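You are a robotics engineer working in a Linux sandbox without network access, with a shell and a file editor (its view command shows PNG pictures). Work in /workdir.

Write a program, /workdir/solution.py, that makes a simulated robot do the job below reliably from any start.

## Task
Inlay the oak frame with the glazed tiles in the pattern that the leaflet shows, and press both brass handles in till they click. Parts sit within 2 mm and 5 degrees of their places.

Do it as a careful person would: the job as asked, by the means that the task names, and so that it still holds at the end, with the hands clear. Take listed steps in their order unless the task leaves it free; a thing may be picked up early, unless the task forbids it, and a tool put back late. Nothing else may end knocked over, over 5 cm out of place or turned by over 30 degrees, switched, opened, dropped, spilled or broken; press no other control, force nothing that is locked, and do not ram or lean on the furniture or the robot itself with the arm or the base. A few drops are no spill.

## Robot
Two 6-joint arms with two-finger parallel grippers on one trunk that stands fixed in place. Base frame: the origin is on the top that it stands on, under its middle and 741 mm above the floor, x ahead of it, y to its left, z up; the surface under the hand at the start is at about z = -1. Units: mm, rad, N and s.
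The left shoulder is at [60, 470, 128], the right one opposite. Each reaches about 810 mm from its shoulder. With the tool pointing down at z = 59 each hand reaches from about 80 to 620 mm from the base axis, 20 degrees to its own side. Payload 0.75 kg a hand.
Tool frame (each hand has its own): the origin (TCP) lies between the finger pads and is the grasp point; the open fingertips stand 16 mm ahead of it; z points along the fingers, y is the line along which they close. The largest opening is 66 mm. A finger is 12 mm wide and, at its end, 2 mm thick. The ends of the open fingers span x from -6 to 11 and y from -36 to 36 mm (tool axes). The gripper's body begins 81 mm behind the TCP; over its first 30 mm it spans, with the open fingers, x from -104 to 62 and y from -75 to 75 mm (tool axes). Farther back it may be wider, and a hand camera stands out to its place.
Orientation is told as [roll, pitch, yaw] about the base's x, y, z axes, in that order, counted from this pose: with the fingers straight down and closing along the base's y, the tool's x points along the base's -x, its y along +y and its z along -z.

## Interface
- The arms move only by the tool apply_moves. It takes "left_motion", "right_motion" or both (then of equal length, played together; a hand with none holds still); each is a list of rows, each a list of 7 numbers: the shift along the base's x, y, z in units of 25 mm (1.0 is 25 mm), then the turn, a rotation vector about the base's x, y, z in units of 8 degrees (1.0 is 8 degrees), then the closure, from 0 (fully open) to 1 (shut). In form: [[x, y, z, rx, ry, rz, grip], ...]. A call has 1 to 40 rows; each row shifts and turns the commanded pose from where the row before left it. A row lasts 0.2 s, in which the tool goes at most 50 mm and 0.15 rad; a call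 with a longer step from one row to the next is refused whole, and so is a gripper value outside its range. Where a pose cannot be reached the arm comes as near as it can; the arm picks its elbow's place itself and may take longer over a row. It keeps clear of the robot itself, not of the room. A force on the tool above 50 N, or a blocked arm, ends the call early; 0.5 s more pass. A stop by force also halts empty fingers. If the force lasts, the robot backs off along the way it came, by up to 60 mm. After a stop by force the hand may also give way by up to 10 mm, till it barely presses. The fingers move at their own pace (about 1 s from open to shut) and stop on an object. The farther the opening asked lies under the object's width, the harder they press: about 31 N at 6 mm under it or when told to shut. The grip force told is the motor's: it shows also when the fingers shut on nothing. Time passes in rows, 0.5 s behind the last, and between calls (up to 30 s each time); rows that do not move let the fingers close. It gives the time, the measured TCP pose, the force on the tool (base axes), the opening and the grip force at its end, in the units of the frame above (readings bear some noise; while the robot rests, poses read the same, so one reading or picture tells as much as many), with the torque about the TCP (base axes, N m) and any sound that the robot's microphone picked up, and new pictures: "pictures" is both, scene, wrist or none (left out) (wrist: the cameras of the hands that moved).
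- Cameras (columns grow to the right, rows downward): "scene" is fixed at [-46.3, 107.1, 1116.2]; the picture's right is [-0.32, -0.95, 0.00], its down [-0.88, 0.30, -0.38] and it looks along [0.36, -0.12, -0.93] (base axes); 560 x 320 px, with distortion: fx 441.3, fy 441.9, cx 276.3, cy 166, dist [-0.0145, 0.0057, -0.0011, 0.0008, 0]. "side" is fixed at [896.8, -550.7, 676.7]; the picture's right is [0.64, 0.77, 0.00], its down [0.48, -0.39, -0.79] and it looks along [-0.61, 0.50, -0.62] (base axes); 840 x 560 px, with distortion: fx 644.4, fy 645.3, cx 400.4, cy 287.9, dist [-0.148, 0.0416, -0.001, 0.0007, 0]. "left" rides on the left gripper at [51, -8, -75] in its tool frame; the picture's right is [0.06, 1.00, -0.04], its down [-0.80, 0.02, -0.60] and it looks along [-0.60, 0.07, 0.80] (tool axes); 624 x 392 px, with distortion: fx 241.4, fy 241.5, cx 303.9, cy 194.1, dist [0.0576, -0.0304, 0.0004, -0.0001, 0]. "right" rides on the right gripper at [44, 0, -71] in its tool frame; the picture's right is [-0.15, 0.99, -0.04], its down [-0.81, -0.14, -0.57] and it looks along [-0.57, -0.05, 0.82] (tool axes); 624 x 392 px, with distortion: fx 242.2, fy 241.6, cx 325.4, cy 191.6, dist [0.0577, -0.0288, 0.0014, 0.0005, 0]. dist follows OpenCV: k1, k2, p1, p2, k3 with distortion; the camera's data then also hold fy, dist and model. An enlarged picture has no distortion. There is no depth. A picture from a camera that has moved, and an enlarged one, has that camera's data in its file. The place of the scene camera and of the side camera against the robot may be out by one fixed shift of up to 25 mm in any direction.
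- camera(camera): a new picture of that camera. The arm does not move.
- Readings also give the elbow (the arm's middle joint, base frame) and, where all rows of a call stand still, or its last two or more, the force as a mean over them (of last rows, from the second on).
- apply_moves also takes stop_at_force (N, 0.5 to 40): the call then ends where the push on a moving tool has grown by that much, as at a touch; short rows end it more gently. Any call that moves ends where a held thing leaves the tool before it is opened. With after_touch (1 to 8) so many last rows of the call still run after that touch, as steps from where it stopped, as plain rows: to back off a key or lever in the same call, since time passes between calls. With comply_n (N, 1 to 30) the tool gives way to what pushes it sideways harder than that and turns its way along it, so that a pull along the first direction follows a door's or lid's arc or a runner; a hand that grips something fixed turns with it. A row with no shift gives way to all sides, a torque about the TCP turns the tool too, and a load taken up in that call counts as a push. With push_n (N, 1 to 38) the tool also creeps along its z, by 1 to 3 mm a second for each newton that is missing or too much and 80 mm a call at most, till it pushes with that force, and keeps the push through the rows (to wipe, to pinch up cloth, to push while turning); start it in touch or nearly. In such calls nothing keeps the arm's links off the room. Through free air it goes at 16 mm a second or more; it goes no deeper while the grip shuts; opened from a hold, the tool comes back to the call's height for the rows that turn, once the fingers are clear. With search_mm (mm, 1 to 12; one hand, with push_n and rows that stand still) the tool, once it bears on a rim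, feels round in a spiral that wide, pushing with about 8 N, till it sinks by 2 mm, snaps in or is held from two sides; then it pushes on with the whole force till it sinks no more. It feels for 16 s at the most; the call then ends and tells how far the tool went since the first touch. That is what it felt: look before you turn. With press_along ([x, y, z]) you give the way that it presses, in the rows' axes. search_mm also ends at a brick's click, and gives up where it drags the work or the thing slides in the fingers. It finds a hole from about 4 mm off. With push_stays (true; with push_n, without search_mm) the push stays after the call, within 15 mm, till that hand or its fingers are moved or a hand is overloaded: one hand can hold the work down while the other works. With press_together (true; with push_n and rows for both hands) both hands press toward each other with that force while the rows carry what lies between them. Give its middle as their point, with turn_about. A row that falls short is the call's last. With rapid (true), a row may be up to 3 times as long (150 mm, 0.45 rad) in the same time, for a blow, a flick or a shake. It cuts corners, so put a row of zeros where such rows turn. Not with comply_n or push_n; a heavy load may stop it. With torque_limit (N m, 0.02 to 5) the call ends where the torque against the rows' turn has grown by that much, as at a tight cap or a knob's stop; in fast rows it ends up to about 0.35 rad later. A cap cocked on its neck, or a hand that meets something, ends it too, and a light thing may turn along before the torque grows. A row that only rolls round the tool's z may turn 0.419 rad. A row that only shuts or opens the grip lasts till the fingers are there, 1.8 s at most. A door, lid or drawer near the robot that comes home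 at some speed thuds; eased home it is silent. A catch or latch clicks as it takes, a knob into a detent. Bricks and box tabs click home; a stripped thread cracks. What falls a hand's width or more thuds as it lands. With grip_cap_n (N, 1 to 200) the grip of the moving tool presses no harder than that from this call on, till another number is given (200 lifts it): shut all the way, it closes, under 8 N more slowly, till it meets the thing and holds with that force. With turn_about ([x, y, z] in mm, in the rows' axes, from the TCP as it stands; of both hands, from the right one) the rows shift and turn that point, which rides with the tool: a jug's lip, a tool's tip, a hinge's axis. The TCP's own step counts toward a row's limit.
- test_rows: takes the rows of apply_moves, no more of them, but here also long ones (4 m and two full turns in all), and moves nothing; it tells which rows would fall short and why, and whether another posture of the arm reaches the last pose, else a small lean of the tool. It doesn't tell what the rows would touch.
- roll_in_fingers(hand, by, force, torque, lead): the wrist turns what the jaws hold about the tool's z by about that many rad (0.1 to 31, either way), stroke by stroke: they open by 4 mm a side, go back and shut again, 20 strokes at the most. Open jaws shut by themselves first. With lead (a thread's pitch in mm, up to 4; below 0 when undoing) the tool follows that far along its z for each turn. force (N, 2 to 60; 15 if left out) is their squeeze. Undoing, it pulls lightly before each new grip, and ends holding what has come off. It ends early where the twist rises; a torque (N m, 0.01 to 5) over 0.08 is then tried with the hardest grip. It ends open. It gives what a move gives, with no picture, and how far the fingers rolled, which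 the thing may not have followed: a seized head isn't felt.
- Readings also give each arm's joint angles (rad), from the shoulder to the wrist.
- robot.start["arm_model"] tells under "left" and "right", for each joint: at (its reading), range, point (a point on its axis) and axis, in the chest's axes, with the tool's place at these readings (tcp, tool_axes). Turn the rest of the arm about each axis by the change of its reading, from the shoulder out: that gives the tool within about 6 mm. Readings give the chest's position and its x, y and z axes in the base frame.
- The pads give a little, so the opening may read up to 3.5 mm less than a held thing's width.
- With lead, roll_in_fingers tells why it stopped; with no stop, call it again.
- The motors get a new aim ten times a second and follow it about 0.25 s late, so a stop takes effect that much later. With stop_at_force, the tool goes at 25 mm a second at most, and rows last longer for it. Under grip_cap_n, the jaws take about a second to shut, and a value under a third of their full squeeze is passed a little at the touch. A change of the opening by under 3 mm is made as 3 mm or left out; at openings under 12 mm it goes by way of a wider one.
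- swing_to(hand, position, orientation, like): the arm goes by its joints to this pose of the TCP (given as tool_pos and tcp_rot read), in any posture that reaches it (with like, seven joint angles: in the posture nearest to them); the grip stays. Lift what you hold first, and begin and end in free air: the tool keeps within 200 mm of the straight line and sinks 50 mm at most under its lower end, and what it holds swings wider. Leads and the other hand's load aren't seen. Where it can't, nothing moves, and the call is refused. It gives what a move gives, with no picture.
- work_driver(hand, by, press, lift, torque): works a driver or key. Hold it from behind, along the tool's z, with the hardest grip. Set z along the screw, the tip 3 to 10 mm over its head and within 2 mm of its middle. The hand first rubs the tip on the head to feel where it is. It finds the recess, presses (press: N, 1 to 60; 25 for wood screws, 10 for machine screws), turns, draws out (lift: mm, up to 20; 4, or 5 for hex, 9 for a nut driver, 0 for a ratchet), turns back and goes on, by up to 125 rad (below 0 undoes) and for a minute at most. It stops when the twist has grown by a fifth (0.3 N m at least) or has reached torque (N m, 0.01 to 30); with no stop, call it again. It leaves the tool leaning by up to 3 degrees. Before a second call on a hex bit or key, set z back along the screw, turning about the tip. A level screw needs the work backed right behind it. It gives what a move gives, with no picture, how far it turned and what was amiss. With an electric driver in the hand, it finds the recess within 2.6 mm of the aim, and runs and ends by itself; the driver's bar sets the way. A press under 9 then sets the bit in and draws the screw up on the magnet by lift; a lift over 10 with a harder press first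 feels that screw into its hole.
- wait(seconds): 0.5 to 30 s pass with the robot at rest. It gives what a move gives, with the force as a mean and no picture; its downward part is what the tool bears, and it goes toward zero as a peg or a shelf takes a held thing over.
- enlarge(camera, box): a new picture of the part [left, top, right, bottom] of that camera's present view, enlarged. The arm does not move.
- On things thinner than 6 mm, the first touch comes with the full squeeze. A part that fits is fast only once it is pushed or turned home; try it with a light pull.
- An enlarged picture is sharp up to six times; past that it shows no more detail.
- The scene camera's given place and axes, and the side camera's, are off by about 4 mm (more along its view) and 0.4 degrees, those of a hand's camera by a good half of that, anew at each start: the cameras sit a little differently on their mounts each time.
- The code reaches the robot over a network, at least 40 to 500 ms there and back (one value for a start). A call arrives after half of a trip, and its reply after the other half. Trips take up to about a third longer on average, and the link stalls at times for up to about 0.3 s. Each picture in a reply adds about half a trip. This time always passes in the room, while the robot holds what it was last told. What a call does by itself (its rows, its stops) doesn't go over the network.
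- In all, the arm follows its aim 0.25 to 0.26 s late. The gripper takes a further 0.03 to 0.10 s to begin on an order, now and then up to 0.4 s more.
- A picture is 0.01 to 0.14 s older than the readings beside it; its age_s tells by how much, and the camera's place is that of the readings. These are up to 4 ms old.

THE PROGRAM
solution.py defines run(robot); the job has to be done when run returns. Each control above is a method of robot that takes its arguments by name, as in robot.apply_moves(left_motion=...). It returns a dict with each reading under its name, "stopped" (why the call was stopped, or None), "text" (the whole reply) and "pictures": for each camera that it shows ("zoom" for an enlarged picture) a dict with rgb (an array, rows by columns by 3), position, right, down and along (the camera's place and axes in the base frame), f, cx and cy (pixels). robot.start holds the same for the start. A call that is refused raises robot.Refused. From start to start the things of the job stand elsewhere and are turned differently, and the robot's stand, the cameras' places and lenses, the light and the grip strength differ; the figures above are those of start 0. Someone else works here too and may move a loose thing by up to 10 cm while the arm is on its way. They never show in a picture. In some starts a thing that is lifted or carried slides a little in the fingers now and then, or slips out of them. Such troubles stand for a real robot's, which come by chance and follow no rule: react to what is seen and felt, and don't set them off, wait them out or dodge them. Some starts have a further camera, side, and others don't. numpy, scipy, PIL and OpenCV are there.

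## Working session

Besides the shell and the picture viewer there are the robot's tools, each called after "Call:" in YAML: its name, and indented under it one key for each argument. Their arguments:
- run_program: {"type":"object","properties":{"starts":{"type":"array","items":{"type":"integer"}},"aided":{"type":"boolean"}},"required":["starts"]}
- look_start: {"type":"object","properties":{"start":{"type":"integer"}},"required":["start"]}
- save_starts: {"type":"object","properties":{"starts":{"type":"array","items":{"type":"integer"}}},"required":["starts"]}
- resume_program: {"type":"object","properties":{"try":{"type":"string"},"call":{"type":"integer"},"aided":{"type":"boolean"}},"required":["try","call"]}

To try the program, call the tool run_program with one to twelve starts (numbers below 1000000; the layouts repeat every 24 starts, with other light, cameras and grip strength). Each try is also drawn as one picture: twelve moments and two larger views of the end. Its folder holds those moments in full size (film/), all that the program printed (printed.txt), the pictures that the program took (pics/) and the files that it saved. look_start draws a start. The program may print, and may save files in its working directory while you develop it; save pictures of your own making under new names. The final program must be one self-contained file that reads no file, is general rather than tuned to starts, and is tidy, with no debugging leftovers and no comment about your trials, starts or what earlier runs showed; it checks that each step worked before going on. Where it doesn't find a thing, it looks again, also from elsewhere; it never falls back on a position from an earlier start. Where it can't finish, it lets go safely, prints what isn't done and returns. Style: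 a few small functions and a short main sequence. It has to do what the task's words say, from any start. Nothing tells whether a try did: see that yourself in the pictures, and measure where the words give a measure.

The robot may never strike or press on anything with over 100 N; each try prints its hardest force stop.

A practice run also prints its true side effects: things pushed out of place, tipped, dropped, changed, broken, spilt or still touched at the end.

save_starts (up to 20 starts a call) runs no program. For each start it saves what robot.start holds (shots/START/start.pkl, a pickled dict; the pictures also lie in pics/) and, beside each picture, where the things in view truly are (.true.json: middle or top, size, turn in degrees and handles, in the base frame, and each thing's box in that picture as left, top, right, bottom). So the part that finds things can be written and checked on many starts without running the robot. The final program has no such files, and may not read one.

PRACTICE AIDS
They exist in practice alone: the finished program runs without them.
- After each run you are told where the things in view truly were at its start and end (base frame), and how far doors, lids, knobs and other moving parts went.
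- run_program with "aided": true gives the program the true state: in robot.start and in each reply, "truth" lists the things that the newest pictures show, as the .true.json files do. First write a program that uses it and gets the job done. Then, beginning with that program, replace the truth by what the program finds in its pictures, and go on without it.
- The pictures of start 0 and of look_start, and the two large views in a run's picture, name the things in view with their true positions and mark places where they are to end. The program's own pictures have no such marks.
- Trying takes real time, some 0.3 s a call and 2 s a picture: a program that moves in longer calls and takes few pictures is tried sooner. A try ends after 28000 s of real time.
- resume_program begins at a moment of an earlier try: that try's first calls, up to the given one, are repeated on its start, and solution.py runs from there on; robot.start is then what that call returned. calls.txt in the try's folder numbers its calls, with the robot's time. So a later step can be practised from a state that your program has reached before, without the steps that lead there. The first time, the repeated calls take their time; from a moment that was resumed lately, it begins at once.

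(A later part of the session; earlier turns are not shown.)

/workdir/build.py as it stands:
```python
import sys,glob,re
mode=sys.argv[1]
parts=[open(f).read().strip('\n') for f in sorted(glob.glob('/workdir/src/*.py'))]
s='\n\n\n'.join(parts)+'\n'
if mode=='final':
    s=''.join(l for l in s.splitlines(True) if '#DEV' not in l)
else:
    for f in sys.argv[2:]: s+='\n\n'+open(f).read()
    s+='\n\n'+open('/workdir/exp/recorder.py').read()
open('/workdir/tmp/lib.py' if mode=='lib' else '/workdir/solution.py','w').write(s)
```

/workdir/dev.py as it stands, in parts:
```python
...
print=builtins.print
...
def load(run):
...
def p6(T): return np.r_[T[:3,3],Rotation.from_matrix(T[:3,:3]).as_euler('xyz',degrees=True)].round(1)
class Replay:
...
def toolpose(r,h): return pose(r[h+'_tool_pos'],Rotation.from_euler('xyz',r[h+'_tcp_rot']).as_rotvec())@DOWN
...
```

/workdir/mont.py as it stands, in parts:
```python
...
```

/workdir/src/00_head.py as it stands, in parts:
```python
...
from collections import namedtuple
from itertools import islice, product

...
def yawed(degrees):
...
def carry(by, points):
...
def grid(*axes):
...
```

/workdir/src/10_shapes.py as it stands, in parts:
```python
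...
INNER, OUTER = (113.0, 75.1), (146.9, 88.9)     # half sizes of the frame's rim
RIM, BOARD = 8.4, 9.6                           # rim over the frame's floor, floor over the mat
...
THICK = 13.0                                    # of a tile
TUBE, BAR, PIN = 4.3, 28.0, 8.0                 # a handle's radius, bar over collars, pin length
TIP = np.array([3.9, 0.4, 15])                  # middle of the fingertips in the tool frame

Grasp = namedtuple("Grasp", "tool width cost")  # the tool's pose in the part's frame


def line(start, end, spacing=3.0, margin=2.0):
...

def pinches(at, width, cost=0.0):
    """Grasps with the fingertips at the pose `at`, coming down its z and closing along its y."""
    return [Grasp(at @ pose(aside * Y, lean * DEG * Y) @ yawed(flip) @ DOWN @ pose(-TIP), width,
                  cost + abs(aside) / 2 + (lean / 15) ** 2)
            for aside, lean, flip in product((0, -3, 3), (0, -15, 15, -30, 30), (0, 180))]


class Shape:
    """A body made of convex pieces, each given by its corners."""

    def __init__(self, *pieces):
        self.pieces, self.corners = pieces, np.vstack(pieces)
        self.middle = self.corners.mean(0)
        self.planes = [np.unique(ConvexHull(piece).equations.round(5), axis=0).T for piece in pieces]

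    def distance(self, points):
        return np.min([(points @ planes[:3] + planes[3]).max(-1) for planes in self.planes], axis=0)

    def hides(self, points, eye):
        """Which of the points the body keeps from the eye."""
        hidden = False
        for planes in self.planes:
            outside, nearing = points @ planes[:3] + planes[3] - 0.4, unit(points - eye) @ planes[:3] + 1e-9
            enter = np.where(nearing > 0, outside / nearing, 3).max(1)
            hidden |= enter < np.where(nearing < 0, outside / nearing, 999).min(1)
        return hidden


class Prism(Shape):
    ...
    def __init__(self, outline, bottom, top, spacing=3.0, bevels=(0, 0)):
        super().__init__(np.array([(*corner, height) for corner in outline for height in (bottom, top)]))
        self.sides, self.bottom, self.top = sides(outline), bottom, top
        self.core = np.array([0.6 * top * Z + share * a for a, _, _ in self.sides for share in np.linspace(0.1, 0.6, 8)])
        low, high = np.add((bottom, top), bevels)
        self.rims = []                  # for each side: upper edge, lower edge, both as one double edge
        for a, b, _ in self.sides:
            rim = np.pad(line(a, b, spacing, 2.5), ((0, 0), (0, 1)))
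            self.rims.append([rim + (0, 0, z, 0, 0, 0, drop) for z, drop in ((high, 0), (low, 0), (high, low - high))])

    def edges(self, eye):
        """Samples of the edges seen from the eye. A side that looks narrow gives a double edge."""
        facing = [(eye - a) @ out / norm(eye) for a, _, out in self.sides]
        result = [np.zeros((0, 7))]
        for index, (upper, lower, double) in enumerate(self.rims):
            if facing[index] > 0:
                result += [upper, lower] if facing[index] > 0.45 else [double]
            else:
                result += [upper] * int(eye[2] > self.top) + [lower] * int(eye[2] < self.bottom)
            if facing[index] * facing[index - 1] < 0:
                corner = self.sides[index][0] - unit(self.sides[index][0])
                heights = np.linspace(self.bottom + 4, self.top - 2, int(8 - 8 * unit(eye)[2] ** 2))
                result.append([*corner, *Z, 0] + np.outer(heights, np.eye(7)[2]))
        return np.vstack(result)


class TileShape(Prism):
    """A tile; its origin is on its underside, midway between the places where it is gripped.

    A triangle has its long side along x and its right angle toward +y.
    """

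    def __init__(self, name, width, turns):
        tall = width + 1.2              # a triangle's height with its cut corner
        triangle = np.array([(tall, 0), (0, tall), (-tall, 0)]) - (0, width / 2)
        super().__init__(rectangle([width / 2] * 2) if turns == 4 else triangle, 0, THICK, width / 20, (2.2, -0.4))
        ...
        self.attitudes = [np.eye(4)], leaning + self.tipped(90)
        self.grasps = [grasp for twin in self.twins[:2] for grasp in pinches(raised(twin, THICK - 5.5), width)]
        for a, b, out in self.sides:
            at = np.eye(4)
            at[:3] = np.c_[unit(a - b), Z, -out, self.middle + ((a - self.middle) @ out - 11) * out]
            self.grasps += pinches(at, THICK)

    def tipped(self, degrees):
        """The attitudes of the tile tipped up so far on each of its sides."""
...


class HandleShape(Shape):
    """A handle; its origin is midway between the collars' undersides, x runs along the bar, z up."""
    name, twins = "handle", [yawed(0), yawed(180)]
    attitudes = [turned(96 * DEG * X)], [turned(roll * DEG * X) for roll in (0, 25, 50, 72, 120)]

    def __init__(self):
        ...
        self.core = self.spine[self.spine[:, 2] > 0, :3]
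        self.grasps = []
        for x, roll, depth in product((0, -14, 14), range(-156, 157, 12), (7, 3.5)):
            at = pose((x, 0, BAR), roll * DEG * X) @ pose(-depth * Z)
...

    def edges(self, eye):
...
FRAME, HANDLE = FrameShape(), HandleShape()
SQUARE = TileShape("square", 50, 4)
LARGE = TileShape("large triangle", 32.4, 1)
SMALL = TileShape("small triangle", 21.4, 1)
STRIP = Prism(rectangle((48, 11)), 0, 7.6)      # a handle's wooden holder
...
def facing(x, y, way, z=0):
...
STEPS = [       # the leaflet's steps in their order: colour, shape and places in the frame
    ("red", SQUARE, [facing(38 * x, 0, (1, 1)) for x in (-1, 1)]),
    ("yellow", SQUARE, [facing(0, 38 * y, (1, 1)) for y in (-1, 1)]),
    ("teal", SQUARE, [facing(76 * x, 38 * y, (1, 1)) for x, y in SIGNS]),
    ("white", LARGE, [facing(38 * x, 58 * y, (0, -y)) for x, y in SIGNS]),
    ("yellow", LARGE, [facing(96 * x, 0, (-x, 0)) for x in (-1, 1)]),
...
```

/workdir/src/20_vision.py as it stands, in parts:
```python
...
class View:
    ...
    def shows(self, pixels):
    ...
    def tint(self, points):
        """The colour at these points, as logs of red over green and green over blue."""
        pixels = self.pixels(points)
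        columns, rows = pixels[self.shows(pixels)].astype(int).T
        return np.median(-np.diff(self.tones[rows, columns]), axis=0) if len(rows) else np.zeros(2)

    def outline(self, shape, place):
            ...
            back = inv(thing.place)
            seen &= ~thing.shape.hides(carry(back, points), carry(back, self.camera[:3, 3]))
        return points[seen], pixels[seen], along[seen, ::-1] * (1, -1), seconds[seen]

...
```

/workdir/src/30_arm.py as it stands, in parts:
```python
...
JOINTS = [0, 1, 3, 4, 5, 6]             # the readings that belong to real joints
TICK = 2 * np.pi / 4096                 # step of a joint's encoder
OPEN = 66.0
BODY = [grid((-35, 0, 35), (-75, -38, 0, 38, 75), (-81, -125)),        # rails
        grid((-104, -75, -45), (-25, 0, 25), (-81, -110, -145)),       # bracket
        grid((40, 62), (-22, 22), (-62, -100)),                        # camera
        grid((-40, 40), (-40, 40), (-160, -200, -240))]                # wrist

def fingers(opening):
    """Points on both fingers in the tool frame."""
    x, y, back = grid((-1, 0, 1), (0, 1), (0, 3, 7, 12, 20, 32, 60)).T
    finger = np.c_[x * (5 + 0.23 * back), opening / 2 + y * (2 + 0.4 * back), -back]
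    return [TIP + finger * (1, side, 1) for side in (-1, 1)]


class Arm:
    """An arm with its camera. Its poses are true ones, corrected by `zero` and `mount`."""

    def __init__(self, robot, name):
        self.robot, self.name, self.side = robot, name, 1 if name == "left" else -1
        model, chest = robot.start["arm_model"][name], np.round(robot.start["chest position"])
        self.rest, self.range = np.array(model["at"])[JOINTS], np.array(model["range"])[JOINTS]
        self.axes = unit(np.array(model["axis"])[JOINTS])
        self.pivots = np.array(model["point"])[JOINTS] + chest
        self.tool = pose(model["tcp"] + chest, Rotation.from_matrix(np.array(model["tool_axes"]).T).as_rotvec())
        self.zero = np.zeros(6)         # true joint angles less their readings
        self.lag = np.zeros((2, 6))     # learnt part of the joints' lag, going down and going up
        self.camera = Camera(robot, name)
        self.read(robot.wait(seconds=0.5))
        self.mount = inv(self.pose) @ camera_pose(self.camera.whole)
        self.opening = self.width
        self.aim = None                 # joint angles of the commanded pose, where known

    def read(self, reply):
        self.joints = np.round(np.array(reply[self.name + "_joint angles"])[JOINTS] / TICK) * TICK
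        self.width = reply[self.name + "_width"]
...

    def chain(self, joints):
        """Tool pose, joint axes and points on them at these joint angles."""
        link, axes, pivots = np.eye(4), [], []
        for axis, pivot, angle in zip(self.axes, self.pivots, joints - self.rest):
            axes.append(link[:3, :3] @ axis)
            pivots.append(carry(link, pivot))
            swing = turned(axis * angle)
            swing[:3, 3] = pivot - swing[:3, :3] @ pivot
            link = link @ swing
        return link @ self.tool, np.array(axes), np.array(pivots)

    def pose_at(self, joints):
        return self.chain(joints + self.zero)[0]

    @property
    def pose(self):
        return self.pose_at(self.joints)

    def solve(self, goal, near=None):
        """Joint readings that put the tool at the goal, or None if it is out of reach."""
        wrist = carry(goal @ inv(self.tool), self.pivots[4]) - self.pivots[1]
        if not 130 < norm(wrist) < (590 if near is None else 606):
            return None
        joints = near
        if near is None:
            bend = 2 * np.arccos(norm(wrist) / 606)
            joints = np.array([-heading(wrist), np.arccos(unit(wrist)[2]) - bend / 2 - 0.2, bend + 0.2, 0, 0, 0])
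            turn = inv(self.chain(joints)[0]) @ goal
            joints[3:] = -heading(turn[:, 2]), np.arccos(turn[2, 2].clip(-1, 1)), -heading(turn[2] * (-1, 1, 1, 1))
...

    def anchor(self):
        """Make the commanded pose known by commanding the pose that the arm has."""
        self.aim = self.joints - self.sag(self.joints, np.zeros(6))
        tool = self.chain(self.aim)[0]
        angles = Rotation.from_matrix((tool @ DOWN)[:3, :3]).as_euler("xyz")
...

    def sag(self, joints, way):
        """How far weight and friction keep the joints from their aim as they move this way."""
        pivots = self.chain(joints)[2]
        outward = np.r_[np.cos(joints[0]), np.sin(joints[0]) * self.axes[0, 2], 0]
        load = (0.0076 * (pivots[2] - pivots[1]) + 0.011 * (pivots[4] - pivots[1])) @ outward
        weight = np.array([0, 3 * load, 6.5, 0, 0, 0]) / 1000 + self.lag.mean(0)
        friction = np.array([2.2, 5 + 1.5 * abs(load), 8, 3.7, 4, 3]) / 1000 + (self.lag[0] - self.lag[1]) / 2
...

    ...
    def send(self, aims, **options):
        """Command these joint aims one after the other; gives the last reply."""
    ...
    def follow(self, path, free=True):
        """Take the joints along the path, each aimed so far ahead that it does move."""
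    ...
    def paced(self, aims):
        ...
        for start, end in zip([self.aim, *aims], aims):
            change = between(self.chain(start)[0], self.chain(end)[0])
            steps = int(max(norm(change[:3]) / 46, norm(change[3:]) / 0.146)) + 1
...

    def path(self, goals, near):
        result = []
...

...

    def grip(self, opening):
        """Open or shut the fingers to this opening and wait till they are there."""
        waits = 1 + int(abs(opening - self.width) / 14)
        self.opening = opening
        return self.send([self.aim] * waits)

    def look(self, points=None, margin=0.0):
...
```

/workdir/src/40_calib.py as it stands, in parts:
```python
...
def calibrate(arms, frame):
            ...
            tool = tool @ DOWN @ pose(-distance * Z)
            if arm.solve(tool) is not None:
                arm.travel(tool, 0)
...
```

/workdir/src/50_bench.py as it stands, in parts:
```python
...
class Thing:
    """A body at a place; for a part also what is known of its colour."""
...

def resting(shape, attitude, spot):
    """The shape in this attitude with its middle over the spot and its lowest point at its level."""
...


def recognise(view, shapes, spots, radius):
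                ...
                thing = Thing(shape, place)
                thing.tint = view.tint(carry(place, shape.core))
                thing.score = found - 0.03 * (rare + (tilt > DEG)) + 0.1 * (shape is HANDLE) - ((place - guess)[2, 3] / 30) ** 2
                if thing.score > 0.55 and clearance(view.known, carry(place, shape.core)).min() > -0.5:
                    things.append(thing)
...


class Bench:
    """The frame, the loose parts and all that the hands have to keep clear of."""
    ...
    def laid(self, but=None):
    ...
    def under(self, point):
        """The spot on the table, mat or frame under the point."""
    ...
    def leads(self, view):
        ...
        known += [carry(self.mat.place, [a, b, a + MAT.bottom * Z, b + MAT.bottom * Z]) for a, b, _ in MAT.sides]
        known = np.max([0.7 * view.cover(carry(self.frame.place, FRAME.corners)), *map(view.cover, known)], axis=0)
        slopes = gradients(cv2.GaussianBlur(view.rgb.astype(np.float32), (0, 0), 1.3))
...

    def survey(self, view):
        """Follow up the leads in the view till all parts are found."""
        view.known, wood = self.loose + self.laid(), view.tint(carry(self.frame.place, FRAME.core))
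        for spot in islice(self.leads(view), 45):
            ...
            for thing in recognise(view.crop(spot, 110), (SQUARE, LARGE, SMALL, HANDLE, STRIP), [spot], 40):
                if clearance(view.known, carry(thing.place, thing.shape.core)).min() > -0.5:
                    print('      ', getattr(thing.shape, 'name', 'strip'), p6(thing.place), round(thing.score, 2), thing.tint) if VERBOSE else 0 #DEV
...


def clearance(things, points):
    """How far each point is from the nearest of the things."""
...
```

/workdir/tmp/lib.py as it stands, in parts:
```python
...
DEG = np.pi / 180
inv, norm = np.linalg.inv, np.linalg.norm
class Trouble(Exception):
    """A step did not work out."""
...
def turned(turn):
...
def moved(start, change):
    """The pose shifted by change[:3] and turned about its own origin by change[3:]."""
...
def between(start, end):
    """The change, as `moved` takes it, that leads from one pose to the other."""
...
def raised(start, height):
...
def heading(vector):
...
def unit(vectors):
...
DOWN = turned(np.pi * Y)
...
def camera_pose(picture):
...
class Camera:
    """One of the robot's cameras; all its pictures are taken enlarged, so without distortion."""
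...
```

```bash
cd /workdir && python3 - <<'E'
p='src/30_arm.py'; s=open(p).read()
a=s.index('    def __init__(self, robot, name):'); b=s.index('    def read(self, reply)')
s=s[:a]+'''    def __init__(self, robot, name):
        self.robot, self.name, self.side = robot, name, 1 if name == "left" else -1
        model = robot.start["arm_model"][name]
        links = np.diff([model["point"][index] for index in (1, 3, 5)] + [model["tcp"]], axis=0)
        self.shoulder, self.lengths = model["point"][1] + np.round(robot.start["chest position"]), norm(links, axis=1)
        self.signs = np.where([1, 0, 0, 1, 0, 1], np.sign(model["axis"][0][2]), 1)
        self.range = np.array(model["range"])[JOINTS]
        self.range[2, 0] = KINK + 0.05
        self.zero = np.zeros(6)         # true joint angles less their readings
        self.lag = np.zeros((2, 6))     # learnt part of the joints' lag, going down and going up
        self.camera = Camera(robot, name)
        self.read(robot.wait(seconds=0.5))
        self.mount = inv(self.pose) @ camera_pose(self.camera.whole)
        self.opening = self.width
        self.aim = None                 # joint angles of the commanded pose, where known

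'''+s[b:]
s=s.replace("OPEN = 66.0\n","KINK = 0.196                            # the elbow's reading with the arm stretched\nOPEN = 66.0\n")
a=s.index('    def chain(self'); b=s.index('    def anchor(self)')
s=s[:a]+'''    def chain(self, joints):
        """The tool's pose at these true joint angles."""
        (waist, shoulder, elbow, twist, bend, roll), (upper, fore, hand) = joints * self.signs, self.lengths
        return (pose(self.shoulder, waist * Z) @ turned((shoulder + KINK) * Y) @ pose(upper * Z, (elbow - KINK) * Y)
                @ pose(fore * Z, twist * Z) @ turned(bend * Y) @ pose(hand * Z, roll * Z))

    def pose_at(self, joints):
        return self.chain(joints + self.zero)

    @property
    def pose(self):
        return self.pose_at(self.joints)

    def solve(self, goals):
        """For each goal the joint readings that put the tool there, and how far they keep from their limits."""
        goals, (upper, fore, hand) = np.reshape(goals, (-1, 4, 4)), self.lengths
        wrist = goals[:, :3, 3] - hand * goals[:, :3, 2] - self.shoulder
        elbow = np.arccos((((wrist ** 2).sum(1) - upper ** 2 - fore ** 2) / (2 * upper * fore)).clip(-1, 1))
        shoulder = np.arccos(unit(wrist)[:, 2]) - np.arctan2(fore * np.sin(elbow), upper + fore * np.cos(elbow))
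        turn = (Rotation.from_euler("ZY", np.c_[heading(wrist.T), shoulder + elbow]).inv().as_matrix() @ goals[:, :3, :3]).T
        joints = np.c_[heading(wrist.T), shoulder - KINK, elbow + KINK, heading(turn[2]), np.arccos(turn[2, 2].clip(-1, 1)),
                       np.arctan2(turn[1, 2], -turn[0, 2])] * self.signs - self.zero
        return joints, np.c_[joints - self.range[:, 0], self.range[:, 1] - joints, joints[:, 4] - 0.2].min(1)

    def reaches(self, goals):
        return self.solve(goals)[1] > 0.15

'''+s[b:]
s=s.replace("self.chain(self.aim)[0]","self.chain(self.aim)").replace("self.chain(joints)[0]","self.chain(joints)").replace("self.chain(start)[0], self.chain(end)[0]","self.chain(start), self.chain(end)")
a=s.index('        pivots = self.chain(joints)[2]'); b=s.index('        weight = ')
s=s[:a]+'''        load = 5.7 * np.sin(joints[1] + KINK) + 3.3 * np.sin(joints[1] + joints[2])      # N m at the shoulder
'''+s[b:]
a=s.index('    def path(self'); b=s.index('    def grip(self')
s=s[:a]+'''    def path(self, goals):
        joints, margins = self.solve(goals)
        if margins.min() < 0.02:
            raise Trouble(f"out of the {self.name} arm's reach")
        return list(joints)

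    def straight(self, start, goal, stride=25.0):
        """Joint path along a straight line, `stride` mm a row."""
        change = between(start, goal)
        steps = int(max(norm(change[:3]) / stride, norm(change[3:]) / 0.12)) + 1
        return self.path([moved(start, change * (step + 1) / steps) for step in range(steps)])

    def move(self, goal, stride=25.0, free=True):
        return self.follow(self.straight(self.pose, goal, stride), free)

    def route(self, goal, height):
        """Joint path up to `height` at least, across to over the goal and down to it."""
        start, end = (raised(tool, max(0, height - tool[2, 3])) for tool in (self.pose, goal))
        first, last = self.path([start, end])
        tools = [self.pose_at(joints) for joints in np.linspace(first, last, 7)]
        swing = 6 * max(norm(between(a, b)[3:]) for a, b in zip(tools, tools[1:]))
        tools = []
        for share in np.linspace(0, 1, int(max(norm(end[:3, 3] - start[:3, 3]) / 40, swing / 0.135)) + 2)[1:]:
            tools.append(self.pose_at(first + share * (last - first)))
            spot = start[:3, 3] + share * (end[:3, 3] - start[:3, 3])
            outward = (spot - self.shoulder) * (1, 1, 0)
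            tools[-1][:3, 3] = spot + unit(outward) * max(0, 230 - norm(outward)) * np.sin(share * np.pi)
        return (self.straight(self.pose, start) * int(height > self.pose[2, 3]) + self.path(tools)
                + self.straight(end, goal) * int(height > goal[2, 3]))

    def travel(self, goal, height):
        self.follow(self.route(goal, height))

    def settle(self, goal, within=0.6, tries=10):
        """Bring the tool to rest at the goal; the wrist alone takes out the last sideways error."""
        extra = np.zeros(6)
        for _ in range(tries):
            error, before = between(np.eye(4), inv(self.pose) @ goal), self.joints
            level = abs(error[2]) < within + 0.3 and norm(error[3:5]) < DEG
            if level and norm(error[:2]) < within and abs(error[5]) < within * DEG:
                return
            swing = np.cross(Z, error[:3]) / self.lengths[2] + error[5] * Z
            swung = self.pose @ pose(-self.lengths[2] * Z, swing) @ pose(self.lengths[2] * Z)
            change = self.path([swung if level and before[4] > 0.5 else goal])[0] - before
            self.follow([before + (change + np.sign(change) * extra) * (abs(change) > 0.001)], free=False)
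            extra = (extra + TICK) * (self.joints == before) * (abs(change) > 0.001)

'''+s[b:]
open(p,'w').write(s)
p='src/40_calib.py'; s=open(p).read()
s=s.replace("if arm.solve(tool) is not None:","if arm.reaches(tool):")
open(p,'w').write(s)
E
cat > /tmp/d.py <<'E'
import sys; sys.path.insert(0,"/workdir")
from dev import *
R=Replay('012_start33'); arms=[Arm(R,'left'),Arm(R,'right')]
for a in arms:
    E=[];J=[]
    for n,kw,r in R.rec:
        if n=='apply_moves':
            a.read(r); E.append(between(a.pose,toolpose(r,a.name))); J.append(a.solve(a.pose)[0][0]-a.joints)
    print(a.lengths,a.shoulder,abs(np.array(E)).max(0)*[1,1,1,57,57,57],np.mean(E,0),abs(np.array(J)).max())
    t=time.time(); p=a.route(pose((300,0,50),Z)@DOWN,100); print(len(p),time.time()-t)
E
python3 /tmp/d.py
```

```text
[305.86 300.01 199.73] [ 60. 470. 128.] [0.53 0.57 0.74 0.16 0.09 0.18] [ 0.18  0.03 -0.03  0.   -0.    0.  ] 6.661338147750939e-16
21 0.002748727798461914
[305.91 299.97 199.71] [  60. -470.  128.] [0.92 0.64 0.76 0.27 0.19 0.22] [ 0.14 -0.24  0.32 -0.   -0.   -0.  ] 6.661338147750939e-16
21 0.002628326416015625
```

```bash
cd /workdir && python3 - <<'E'
p='src/10_shapes.py'; s=open(p).read()
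s=s.replace('''
Grasp = namedtuple("Grasp", "tool width cost")  # the tool's pose in the part's frame
''','')
a=s.index('def pinches'); b=s.index('class Shape')
s=s[:a]+'''def pinches(spots):
    """Tool poses, widths and costs of the grasps at these spots, coming down a spot's z and closing along its y."""
    grasps = [(at @ turned(lean * DEG * Y) @ yawed(flip) @ DOWN @ pose(-TIP), width, cost + (lean / 15) ** 2)
              for (at, width, cost), lean, flip in product(spots, range(-32, 33, 8), (0, 180))]
    return map(np.array, zip(*grasps))


'''+s[b:]
s=s.replace('''        self.grasps = [grasp for twin in self.twins[:2] for grasp in pinches(raised(twin, THICK - 5.5), width)]
''','''        spots = [(raised(twin, THICK - self.depth), width, 0) for twin in self.twins[:2]]
''').replace('''            self.grasps += pinches(at, THICK)
''','''            spots.append((at, THICK, 0))
        self.grasps, self.widths, self.costs = pinches(spots)
''').replace('''right angle toward +y.
    """
''','''right angle toward +y.
    """
    depth = 5.5                         # how far the fingertips reach down its sides
''')
a=s.index('        self.grasps = []\n'); b=s.index('    def edges(self, eye):\n        aside')
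s=s[:a]+'''        spots = [(pose((x, 0, BAR), roll * DEG * X), abs(x) / 7) for x in (0, -14, 14) for roll in range(-160, 161, 8)]
        spots += [(pose((x, 0, 11), 90 * DEG * Y) @ turned(roll * DEG * X), 6) for x in (-35, 35)
                  for roll in (-106, -90, -74, 74, 90, 106)]
        self.grasps, self.widths, self.costs = pinches([(at @ pose(-self.depth * Z), 2 * TUBE, cost) for at, cost in spots])

'''+s[b:]
s=s.replace('''name, twins = "handle", [yawed(0), yawed(180)]''','''name, twins, depth = "handle", [yawed(0), yawed(180)], 7.0''')
open(p,'w').write(s)

p='src/30_arm.py'; s=open(p).read()
a=s.index('def fingers'); b=s.index('class Arm')
s=s[:a]+'''def fingers(opening):
    """Points on each of the two fingers in the tool frame, for one opening or several."""
    x, y, back = grid((-1, 0, 1), (0, 1), (0, 4, 10, 20, 35, 60)).T
    finger = np.c_[x * (5 + 0.23 * back), y * (2 + 0.4 * back), -back] + np.multiply.outer(opening, [Y / 2])
    return [TIP + finger * (1, side, 1) for side in (-1, 1)]


'''+s[b:]
s=s.replace('''        waits = 1 + int(abs(opening - self.width) / 14)
        self.opening = opening
        return self.send([self.aim] * waits)
''','''        self.opening = opening
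        return self.send([self.aim] * 2)
''')
open(p,'w').write(s)

p='src/50_bench.py'; s=open(p).read()
a=s.index('def clearance')
s=s[:a].rstrip()+'\n'
s=s.replace('''def resting(''','''def clearance(things, points, most=30.0):
    """How far each point is from the nearest of the things, up to `most`."""
    flat = np.reshape(points, (-1, 3))
    result, low, high = np.full(len(flat), most), flat.min(0) - most, flat.max(0) + most
    for thing in things:
        corners = thing.corners
        if (corners.max(0) > low).all() and (corners.min(0) < high).all():
            near = flat[:, 2] < corners[:, 2].max() + most
            result[near] = np.minimum(result[near], thing.distance(flat[near]))
    return result.reshape(np.shape(points)[:-1])


def resting(''')
s=s.replace('''    @property
    def colour(self):''','''    @property
    def corners(self):
        return carry(self.place, self.shape.corners)

    @property
    def core(self):
        return carry(self.place, self.shape.core)

    @property
    def colour(self):''')
s=s.replace("carry(thing.place, thing.shape.core)","thing.core").replace("view.tint(carry(place, shape.core))","view.tint(thing.core)").replace("clearance(view.known, carry(place, shape.core))","clearance(view.known, thing.core)").replace("carry(self.frame.place, FRAME.core)","self.frame.core").replace("carry(self.frame.place, FRAME.corners)","self.frame.corners")
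open(p,'w').write(s)

p='src/20_vision.py'; s=open(p).read()
s=s.replace('''            seen &= ~thing.shape.hides(carry(back, points), carry(back, self.camera[:3, 3]))
''','''            seen &= ~thing.shape.hides(carry(back, points), carry(back, self.camera[:3, 3])) & (thing.distance(points) > 2.9)
''')
s=s.replace('''        """The colour at these points, as logs of red over green and green over blue."""
        pixels = self.pixels(points)
        columns, rows = pixels[self.shows(pixels)].astype(int).T
        return np.median(-np.diff(self.tones[rows, columns]), axis=0) if len(rows) else np.zeros(2)
''','''        """The colour where these points have least glare, as logs of red over green and green over blue."""
        pixels = self.pixels(points)
        columns, rows = pixels[self.shows(pixels)].astype(int).T
        tints = sorted([np.zeros(2), *-np.diff(self.tones[rows, columns])], key=norm)
        return np.median(tints[len(tints) * 2 // 3:], axis=0)
''')
open(p,'w').write(s)
p='src/10_shapes.py'; s=open(p).read()
s=s.replace("np.linspace(0.1, 0.6, 8)","np.linspace(0.15, 0.78, 8)")
open(p,'w').write(s)
E
cat > src/60_plan.py <<'E'
# ---------------------------------------------------------------- choosing arm, grasp and way

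Plan = namedtuple("Plan", "arm grasp width goal slot")      # no slot: the goal is a stop on the way


def room(obstacles, tools, pieces):
    """For each tool pose, how far these pieces of the hand keep from the obstacles."""
    points = np.concatenate(pieces, axis=-2)
    placed = points @ np.swapaxes(tools[..., :3, :3], -1, -2) + tools[..., None, :3, 3]
    return (clearance(obstacles, placed, 20.0) - 0.05 * (TIP[2] - points[..., 2]).clip(0)).min(-1)


def strain(arms, obstacles, tools):
    """For each arm and tool pose, how awkward it is; infinite where it can't be had."""
    tilt = np.arccos(-tools[:, 2, 2].clip(-1, 1))
    costs = []
    for arm in arms:
        joints, margins = arm.solve(tools)
        fine = (margins > 0.15) & arm.reaches(raised(tools, 55)) & (tilt < 66 * DEG)
        cost = (tilt / 0.45) ** 2 + 0.4 / margins.clip(0.1) + 0.1 * joints[:, 5] ** 2
        costs.append(np.where(fine, cost + np.tanh(abs(joints - arm.joints).max(1)), np.inf))
    costs = np.array(costs)
    some = np.isfinite(costs).any(0)
    if some.any():
        costs[:, some] += np.where(room(obstacles, tools[some], BODY) > 2, 0, np.inf)
    return costs


def pick_costs(arms, obstacles, shape, place):
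    """For each arm and grasp the cost of picking the part up there, and for each grasp its best shift."""
    tools = place @ shape.grasps
    costs = strain(arms, obstacles, tools) + shape.costs
    costs[~np.array([arm.reaches(tools @ pose(-55 * Z)) for arm in arms])] = np.inf
    some, best = np.isfinite(costs).any(0), np.zeros(len(tools), int)
    shifts = grid([0], (0, -3, 3), shape.depth * np.array([0, -0.25, -0.5, -0.68]))
    if some.any():
        gaps = np.array([room(obstacles, tools[some] @ pose(shift), fingers(shape.widths[some] + 10)) for shift in shifts])
        extras = np.where(gaps > 0.3, 0.7 * (3 - gaps).clip(0), np.inf) + abs(shifts) @ [[0], [0.4], [1.2]]
        costs[:, some] += extras.min(0)
        best[some] = extras.argmin(0)
    return costs, shifts[best]


def put_costs(arms, obstacles, shape, place):
    """For each arm and grasp the cost of setting the part down there."""
    tools = raised(place, 11) @ shape.grasps
    costs = strain(arms, obstacles, place @ shape.grasps)
    some = np.isfinite(costs).any(0)
    if some.any():
        costs[:, some] += np.where(room(obstacles, tools[some], fingers(shape.widths[some] + 6)) > 0.5, 0, np.inf)
    return costs


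def stops(bench, thing):
    """Where a part may be set down on its way, the last stop first."""
    shape, frame = thing.shape, bench.frame.place
    if shape is HANDLE:     # leaning on a short end of the frame, to be gripped anew from above
        yield [frame @ facing(x * (OUTER[0] - 4), y, (x, 0), RIM + TUBE) @ turned(52 * DEG * X) @ pose(-BAR * Z)
               for x, y in product((-1, 1), (0, -40, 40))]
    spots = [*grid([120], (0, -70, 70), [0]), *carry(frame, grid((-220, 220), (-40, 40), [0]))]
    attitudes = [shape.attitudes[0]] + ([] if shape is HANDLE else [shape.tipped(48)])
    for kinds in attitudes:
        yield [resting(shape, yawed(yaw) @ kind, bench.under(spot))
               for spot, kind, yaw in product(spots, kinds, range(0, 360, 45))]


def plan_move(arms, bench, thing, slots):
    """The next move that brings the part to one of the slots, by as few stops as can be."""
    shape, obstacles = thing.shape, bench.obstacles(but=thing)
    others = bench.furniture + bench.laid() + [other for other in bench.loose if other is not thing]
    picks, shifts = pick_costs(arms, obstacles, shape, thing.place)
    picks += 2 * thing.failures * np.random.default_rng(thing.failures).random(picks.shape)
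    onward = np.full(picks.shape, np.inf)
    for stage, places in enumerate(chain([[bench.frame.place @ slot.place for slot in slots]], stops(bench, thing))):
        goals, costs = [], [np.full(picks.shape, np.inf)]
        for index, place in enumerate(places):
            part = Thing(shape, place)
            if stage == 0 or clearance(others, np.vstack([part.corners, part.core])).min() > 10:
                rest = (pick_costs(arms, obstacles, shape, place)[0] + onward).min() if stage else 0
                for twin in shape.twins * int(rest < np.inf):
                    goals.append((place @ twin, None if stage else slots[index]))
                    costs.append(put_costs(arms, obstacles, shape, place @ twin) + rest)
        totals = costs + picks
        goal, arm, grasp = np.unravel_index(totals.argmin(), totals.shape)
        if totals.min() < np.inf:
            print('  plan', stage, arms[arm].name, 'cost', totals.min().round(1), 'pick', p6(thing.place @ shape.grasps[grasp] @ DOWN), shifts[grasp], 'put', p6(goals[goal - 1][0] @ shape.grasps[grasp] @ DOWN)) #DEV
            return Plan(arms[arm], shape.grasps[grasp] @ pose(shifts[grasp]), shape.widths[grasp], *goals[goal - 1])
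        onward = np.minimum(onward, np.min(costs, axis=0))
    raise Trouble(f"no way was found to move the {thing.colour} {shape.name}")
E
sed -i 's/from itertools import islice, product/from itertools import chain, islice, product/' src/00_head.py
cat > exp/t_plan.py <<'E'
import sys; sys.path.insert(0,"/workdir")
from dev import *
import dev
S={getattr(s,'name','strip'):s for s in (SQUARE,LARGE,SMALL,HANDLE,STRIP)}
for run in sys.argv[1:]:
    st,rec,K,view=load(run); fr=K[0]['frame']; v=view([k for k in K if k['tag']=='scan'][0])
    R=Replay(run); arms=[Arm(R,'left'),Arm(R,'right')]
    for a in arms: a.zero,a.mount=K[0]['arms'][a.name]
    b=Bench(fr,v)
    for n,p,t in pickle.load(open('tmp/loose_%s.pkl'%run,'rb')): b.loose.append(Thing(S[n],p)); b.loose[-1].tint=t
    print(run,p6(fr))
    out=[]
    dev.print=lambda *a: out.append(a)
    for c,shape,_ in STEPS:
        while True:
            slots=[s for s in b.slots if not s.filled and s.colour==c and s.shape is shape]
            th=sorted([t for t in b.loose if t.shape is shape],key=lambda t:(t.colour!=c)+(t.colour not in (c,'white')))
            if not slots or not th: break
            th=th[0]
            for k in range(4):
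                t=time.time(); out.clear()
                try: pl=plan_move(arms,b,th,slots)
                except Trouble as e: print('  ',e,p6(th.place),'%.1fs'%(time.time()-t)); break
                if out[0][1] or out[0][4]>6 or shape is HANDLE: print('  ',c,shape.name[:5],*out[0][1:],'%.1fs'%(time.time()-t))
                th.place=pl.goal
                if pl.slot: pl.slot.filled=True; break
            b.loose.remove(th)
E
OMP_NUM_THREADS=1 python3 exp/t_plan.py 012_start{24,29,30,34,35} 2>&1 | tr -s ' '
```

```text
012_start24 [318.7 39.3 20.4 0. 0. 88.4]
 yellow squar 0 left cost 8.5 pick [526.6 441. 24.3 1.4 -2. -17.1] [ 0. 0. -3.74] put [359.1 35.1 42.9 0. -0. -46.6] 0.0s
 teal squar 0 right cost 8.6 pick [ 228.4 -382. 33.5 -0.1 24. 54. ] [0. 0. 0.] put [ 351.5 107.8 40. -0. 24. -136.6] 0.0s
 yellow large 2 right cost 25.8 pick [ 138.6 -524.7 20.4 -2.7 31.6 -61.4] [ 0. 0. -2.75] put [ 348.8 -191.9 32.6 -44.6 17.6 -151.6] 2.3s
 yellow large 0 left cost 9.9 pick [ 350.1 -168.9 37.9 -35.5 -25.3 5.8] [ 0. -3. 0.] put [315.5 135.8 42.2 0. 8. 178.4] 0.0s
 brass handl 1 left cost 31.9 pick [501.5 93.6 23.6 -0. -2. -33.3] [ 0. 0. -3.5] put [397.8 197.1 30.4 0. -46. -91.6] 3.4s
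 brass handl 0 left cost 12.6 pick [366.7 182.1 41. -12. -0. -1.6] [ 0. 0. -1.75] put [326.6 179.1 60.7 -64. 0. -1.6] 0.5s
 brass handl 1 right cost 26.2 pick [ 478.7 -162.6 21.9 0. 0. 88.2] [ 0. 0. -4.76] put [ 358.4 -110.7 38.6 44. 0. -1.6] 1.8s
 brass handl 0 right cost 12.7 pick [ 358.5 -106.9 40.9 12. -0. -1.6] [ 0. 0. -1.75] put [ 318.6 -101.2 60. 64. 0. -1.6] 0.5s
012_start29 [319.7 13.8 21.8 0. 0. 93.6]
 red small 1 right cost 6.0 pick [ 506.2 -132.8 35.6 0. -0. -54.6] [0. 0. 0.] put [123.9 2.8 22.7 0. -0. 0. ] 0.6s
 brass handl 1 right cost 29.0 pick [ 511.6 -39.3 25.2 4.3 17. -164.8] [0. 3. 0.] put [ 334.9 -141.6 33.4 0. -30. 93.6] 3.5s
 brass handl 0 right cost 12.8 pick [ 372.6 -128.1 42.2 12. -0. 3.6] [ 0. 0. -1.75] put [ 332.4 -126. 61.3 64. 0. 3.6] 0.5s
 brass handl 0 left cost 2.6 pick [463.3 116.2 56.3 0.5 -2.1 -31.3] [0. 0. 0.] put [315.2 146.4 66.2 0. -0. 3.6] 0.2s
012_start30 [327.4 3.1 20. 0. 0. 90.3]
 teal squar 0 left cost 7.3 pick [226.5 294.3 23.8 0. -0. -34.1] [ 0. 0. -2.75] put [367.5 76.3 42.5 0. -0. -44.7] 0.0s
 red small 2 right cost 13.9 pick [ 195.5 -170.4 23.1 1. 9.2 -66.4] [0. 0. 0.] put [ 284.3 -207.3 34.3 -42. -0. 45. ] 2.6s
 red small 0 right cost 7.7 pick [ 298.1 -228.4 30.8 35.5 25.3 5.8] [0. 3. 0.] put [395.3 -99.4 42.8 0. -8. 45.3] 0.0s
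 no way was found to move the brass handle [484.7 104.4 15.4 98.2 -0.5 142.3] 22.1s
 brass handl 1 right cost 26.6 pick [ 497.5 -129.9 21.2 0. 0. 94.1] [ 0. 0. -4.76] put [ 372.1 -145.4 38.1 44. -0. 0.3] 3.3s
 brass handl 0 right cost 12.7 pick [ 372.1 -141.6 40.4 12. 0. 0.3] [ 0. 0. -1.75] put [ 332.1 -137.3 59.5 64. 0. 0.3] 0.5s
012_start34 [294.3 -36.6 12.4 0. 0. 95. ]
 no way was found to move the teal square [216.7 406. -10.1 -1. 3.1 82. ] 6.0s
 white large 0 left cost 7.1 pick [124.2 303.3 15.5 16.7 3. 160.8] [0. 0. 0.] put [355. -69. 35.4 0. -16. -85. ] 0.0s
 no way was found to move the yellow large triangle [ 240.6 -470.7 5.5 1.1 -0.7 -155.3] 2.6s
 no way was found to move the red small triangle [407. 423.6 -12.2 0.1 -0. 122.8] 2.9s
 brass handl 1 right cost 24.5 pick [419.4 -74.9 20.7 1.5 5.2 6.9] [0. 0. 0.] put [ 313.4 -191.6 24. 0. -30. 95. ] 3.9s
 brass handl 0 right cost 12.7 pick [ 350.7 -177.1 32.8 12. -0. 5. ] [ 0. 0. -1.75] put [ 310.5 -176. 51.9 64. 0. 5. ] 0.6s
 brass handl 0 left cost 3.9 pick [446.3 24.3 45.9 3.3 -6.7 -34.9] [0. 0. 0.] put [284.5 95.7 57.2 0. -8. 5. ] 0.2s
012_start35 [318.9 74.9 16.3 0. 0. 92.2]
 red squar 0 right cost 7.6 pick [ 407.9 -257.9 22.6 0. 16.1 7.7] [0. 0. 0.] put [ 311.8 107.3 37.1 0. 16. -132.8] 0.0s
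 white large 0 left cost 12.2 pick [ 190.7 413.9 19.8 -0. 24.1 -104. ] [ 0. 0. -2.75] put [375.4 105.4 35.9 -0. 24. -87.8] 0.0s
 brass handl 1 left cost 33.3 pick [463.1 227.8 17.8 -0. -2. 38.6] [ 0. 0. -4.76] put [387.2 237.7 26.2 0. -46. -87.8] 3.7s
 brass handl 0 left cost 12.7 pick [357.2 220.6 36.9 -12. -0. 2.2] [ 0. 0. -1.75] put [317.3 214.9 56.5 -64. 0. 2.2] 0.5s
 brass handl 0 left cost 8.3 pick [442.2 25.4 39.1 5.7 12. 95.6] [0. 0. 0.] put [331.8 -54. 57.8 -41.1 12.2 -8.2] 0.3s
```

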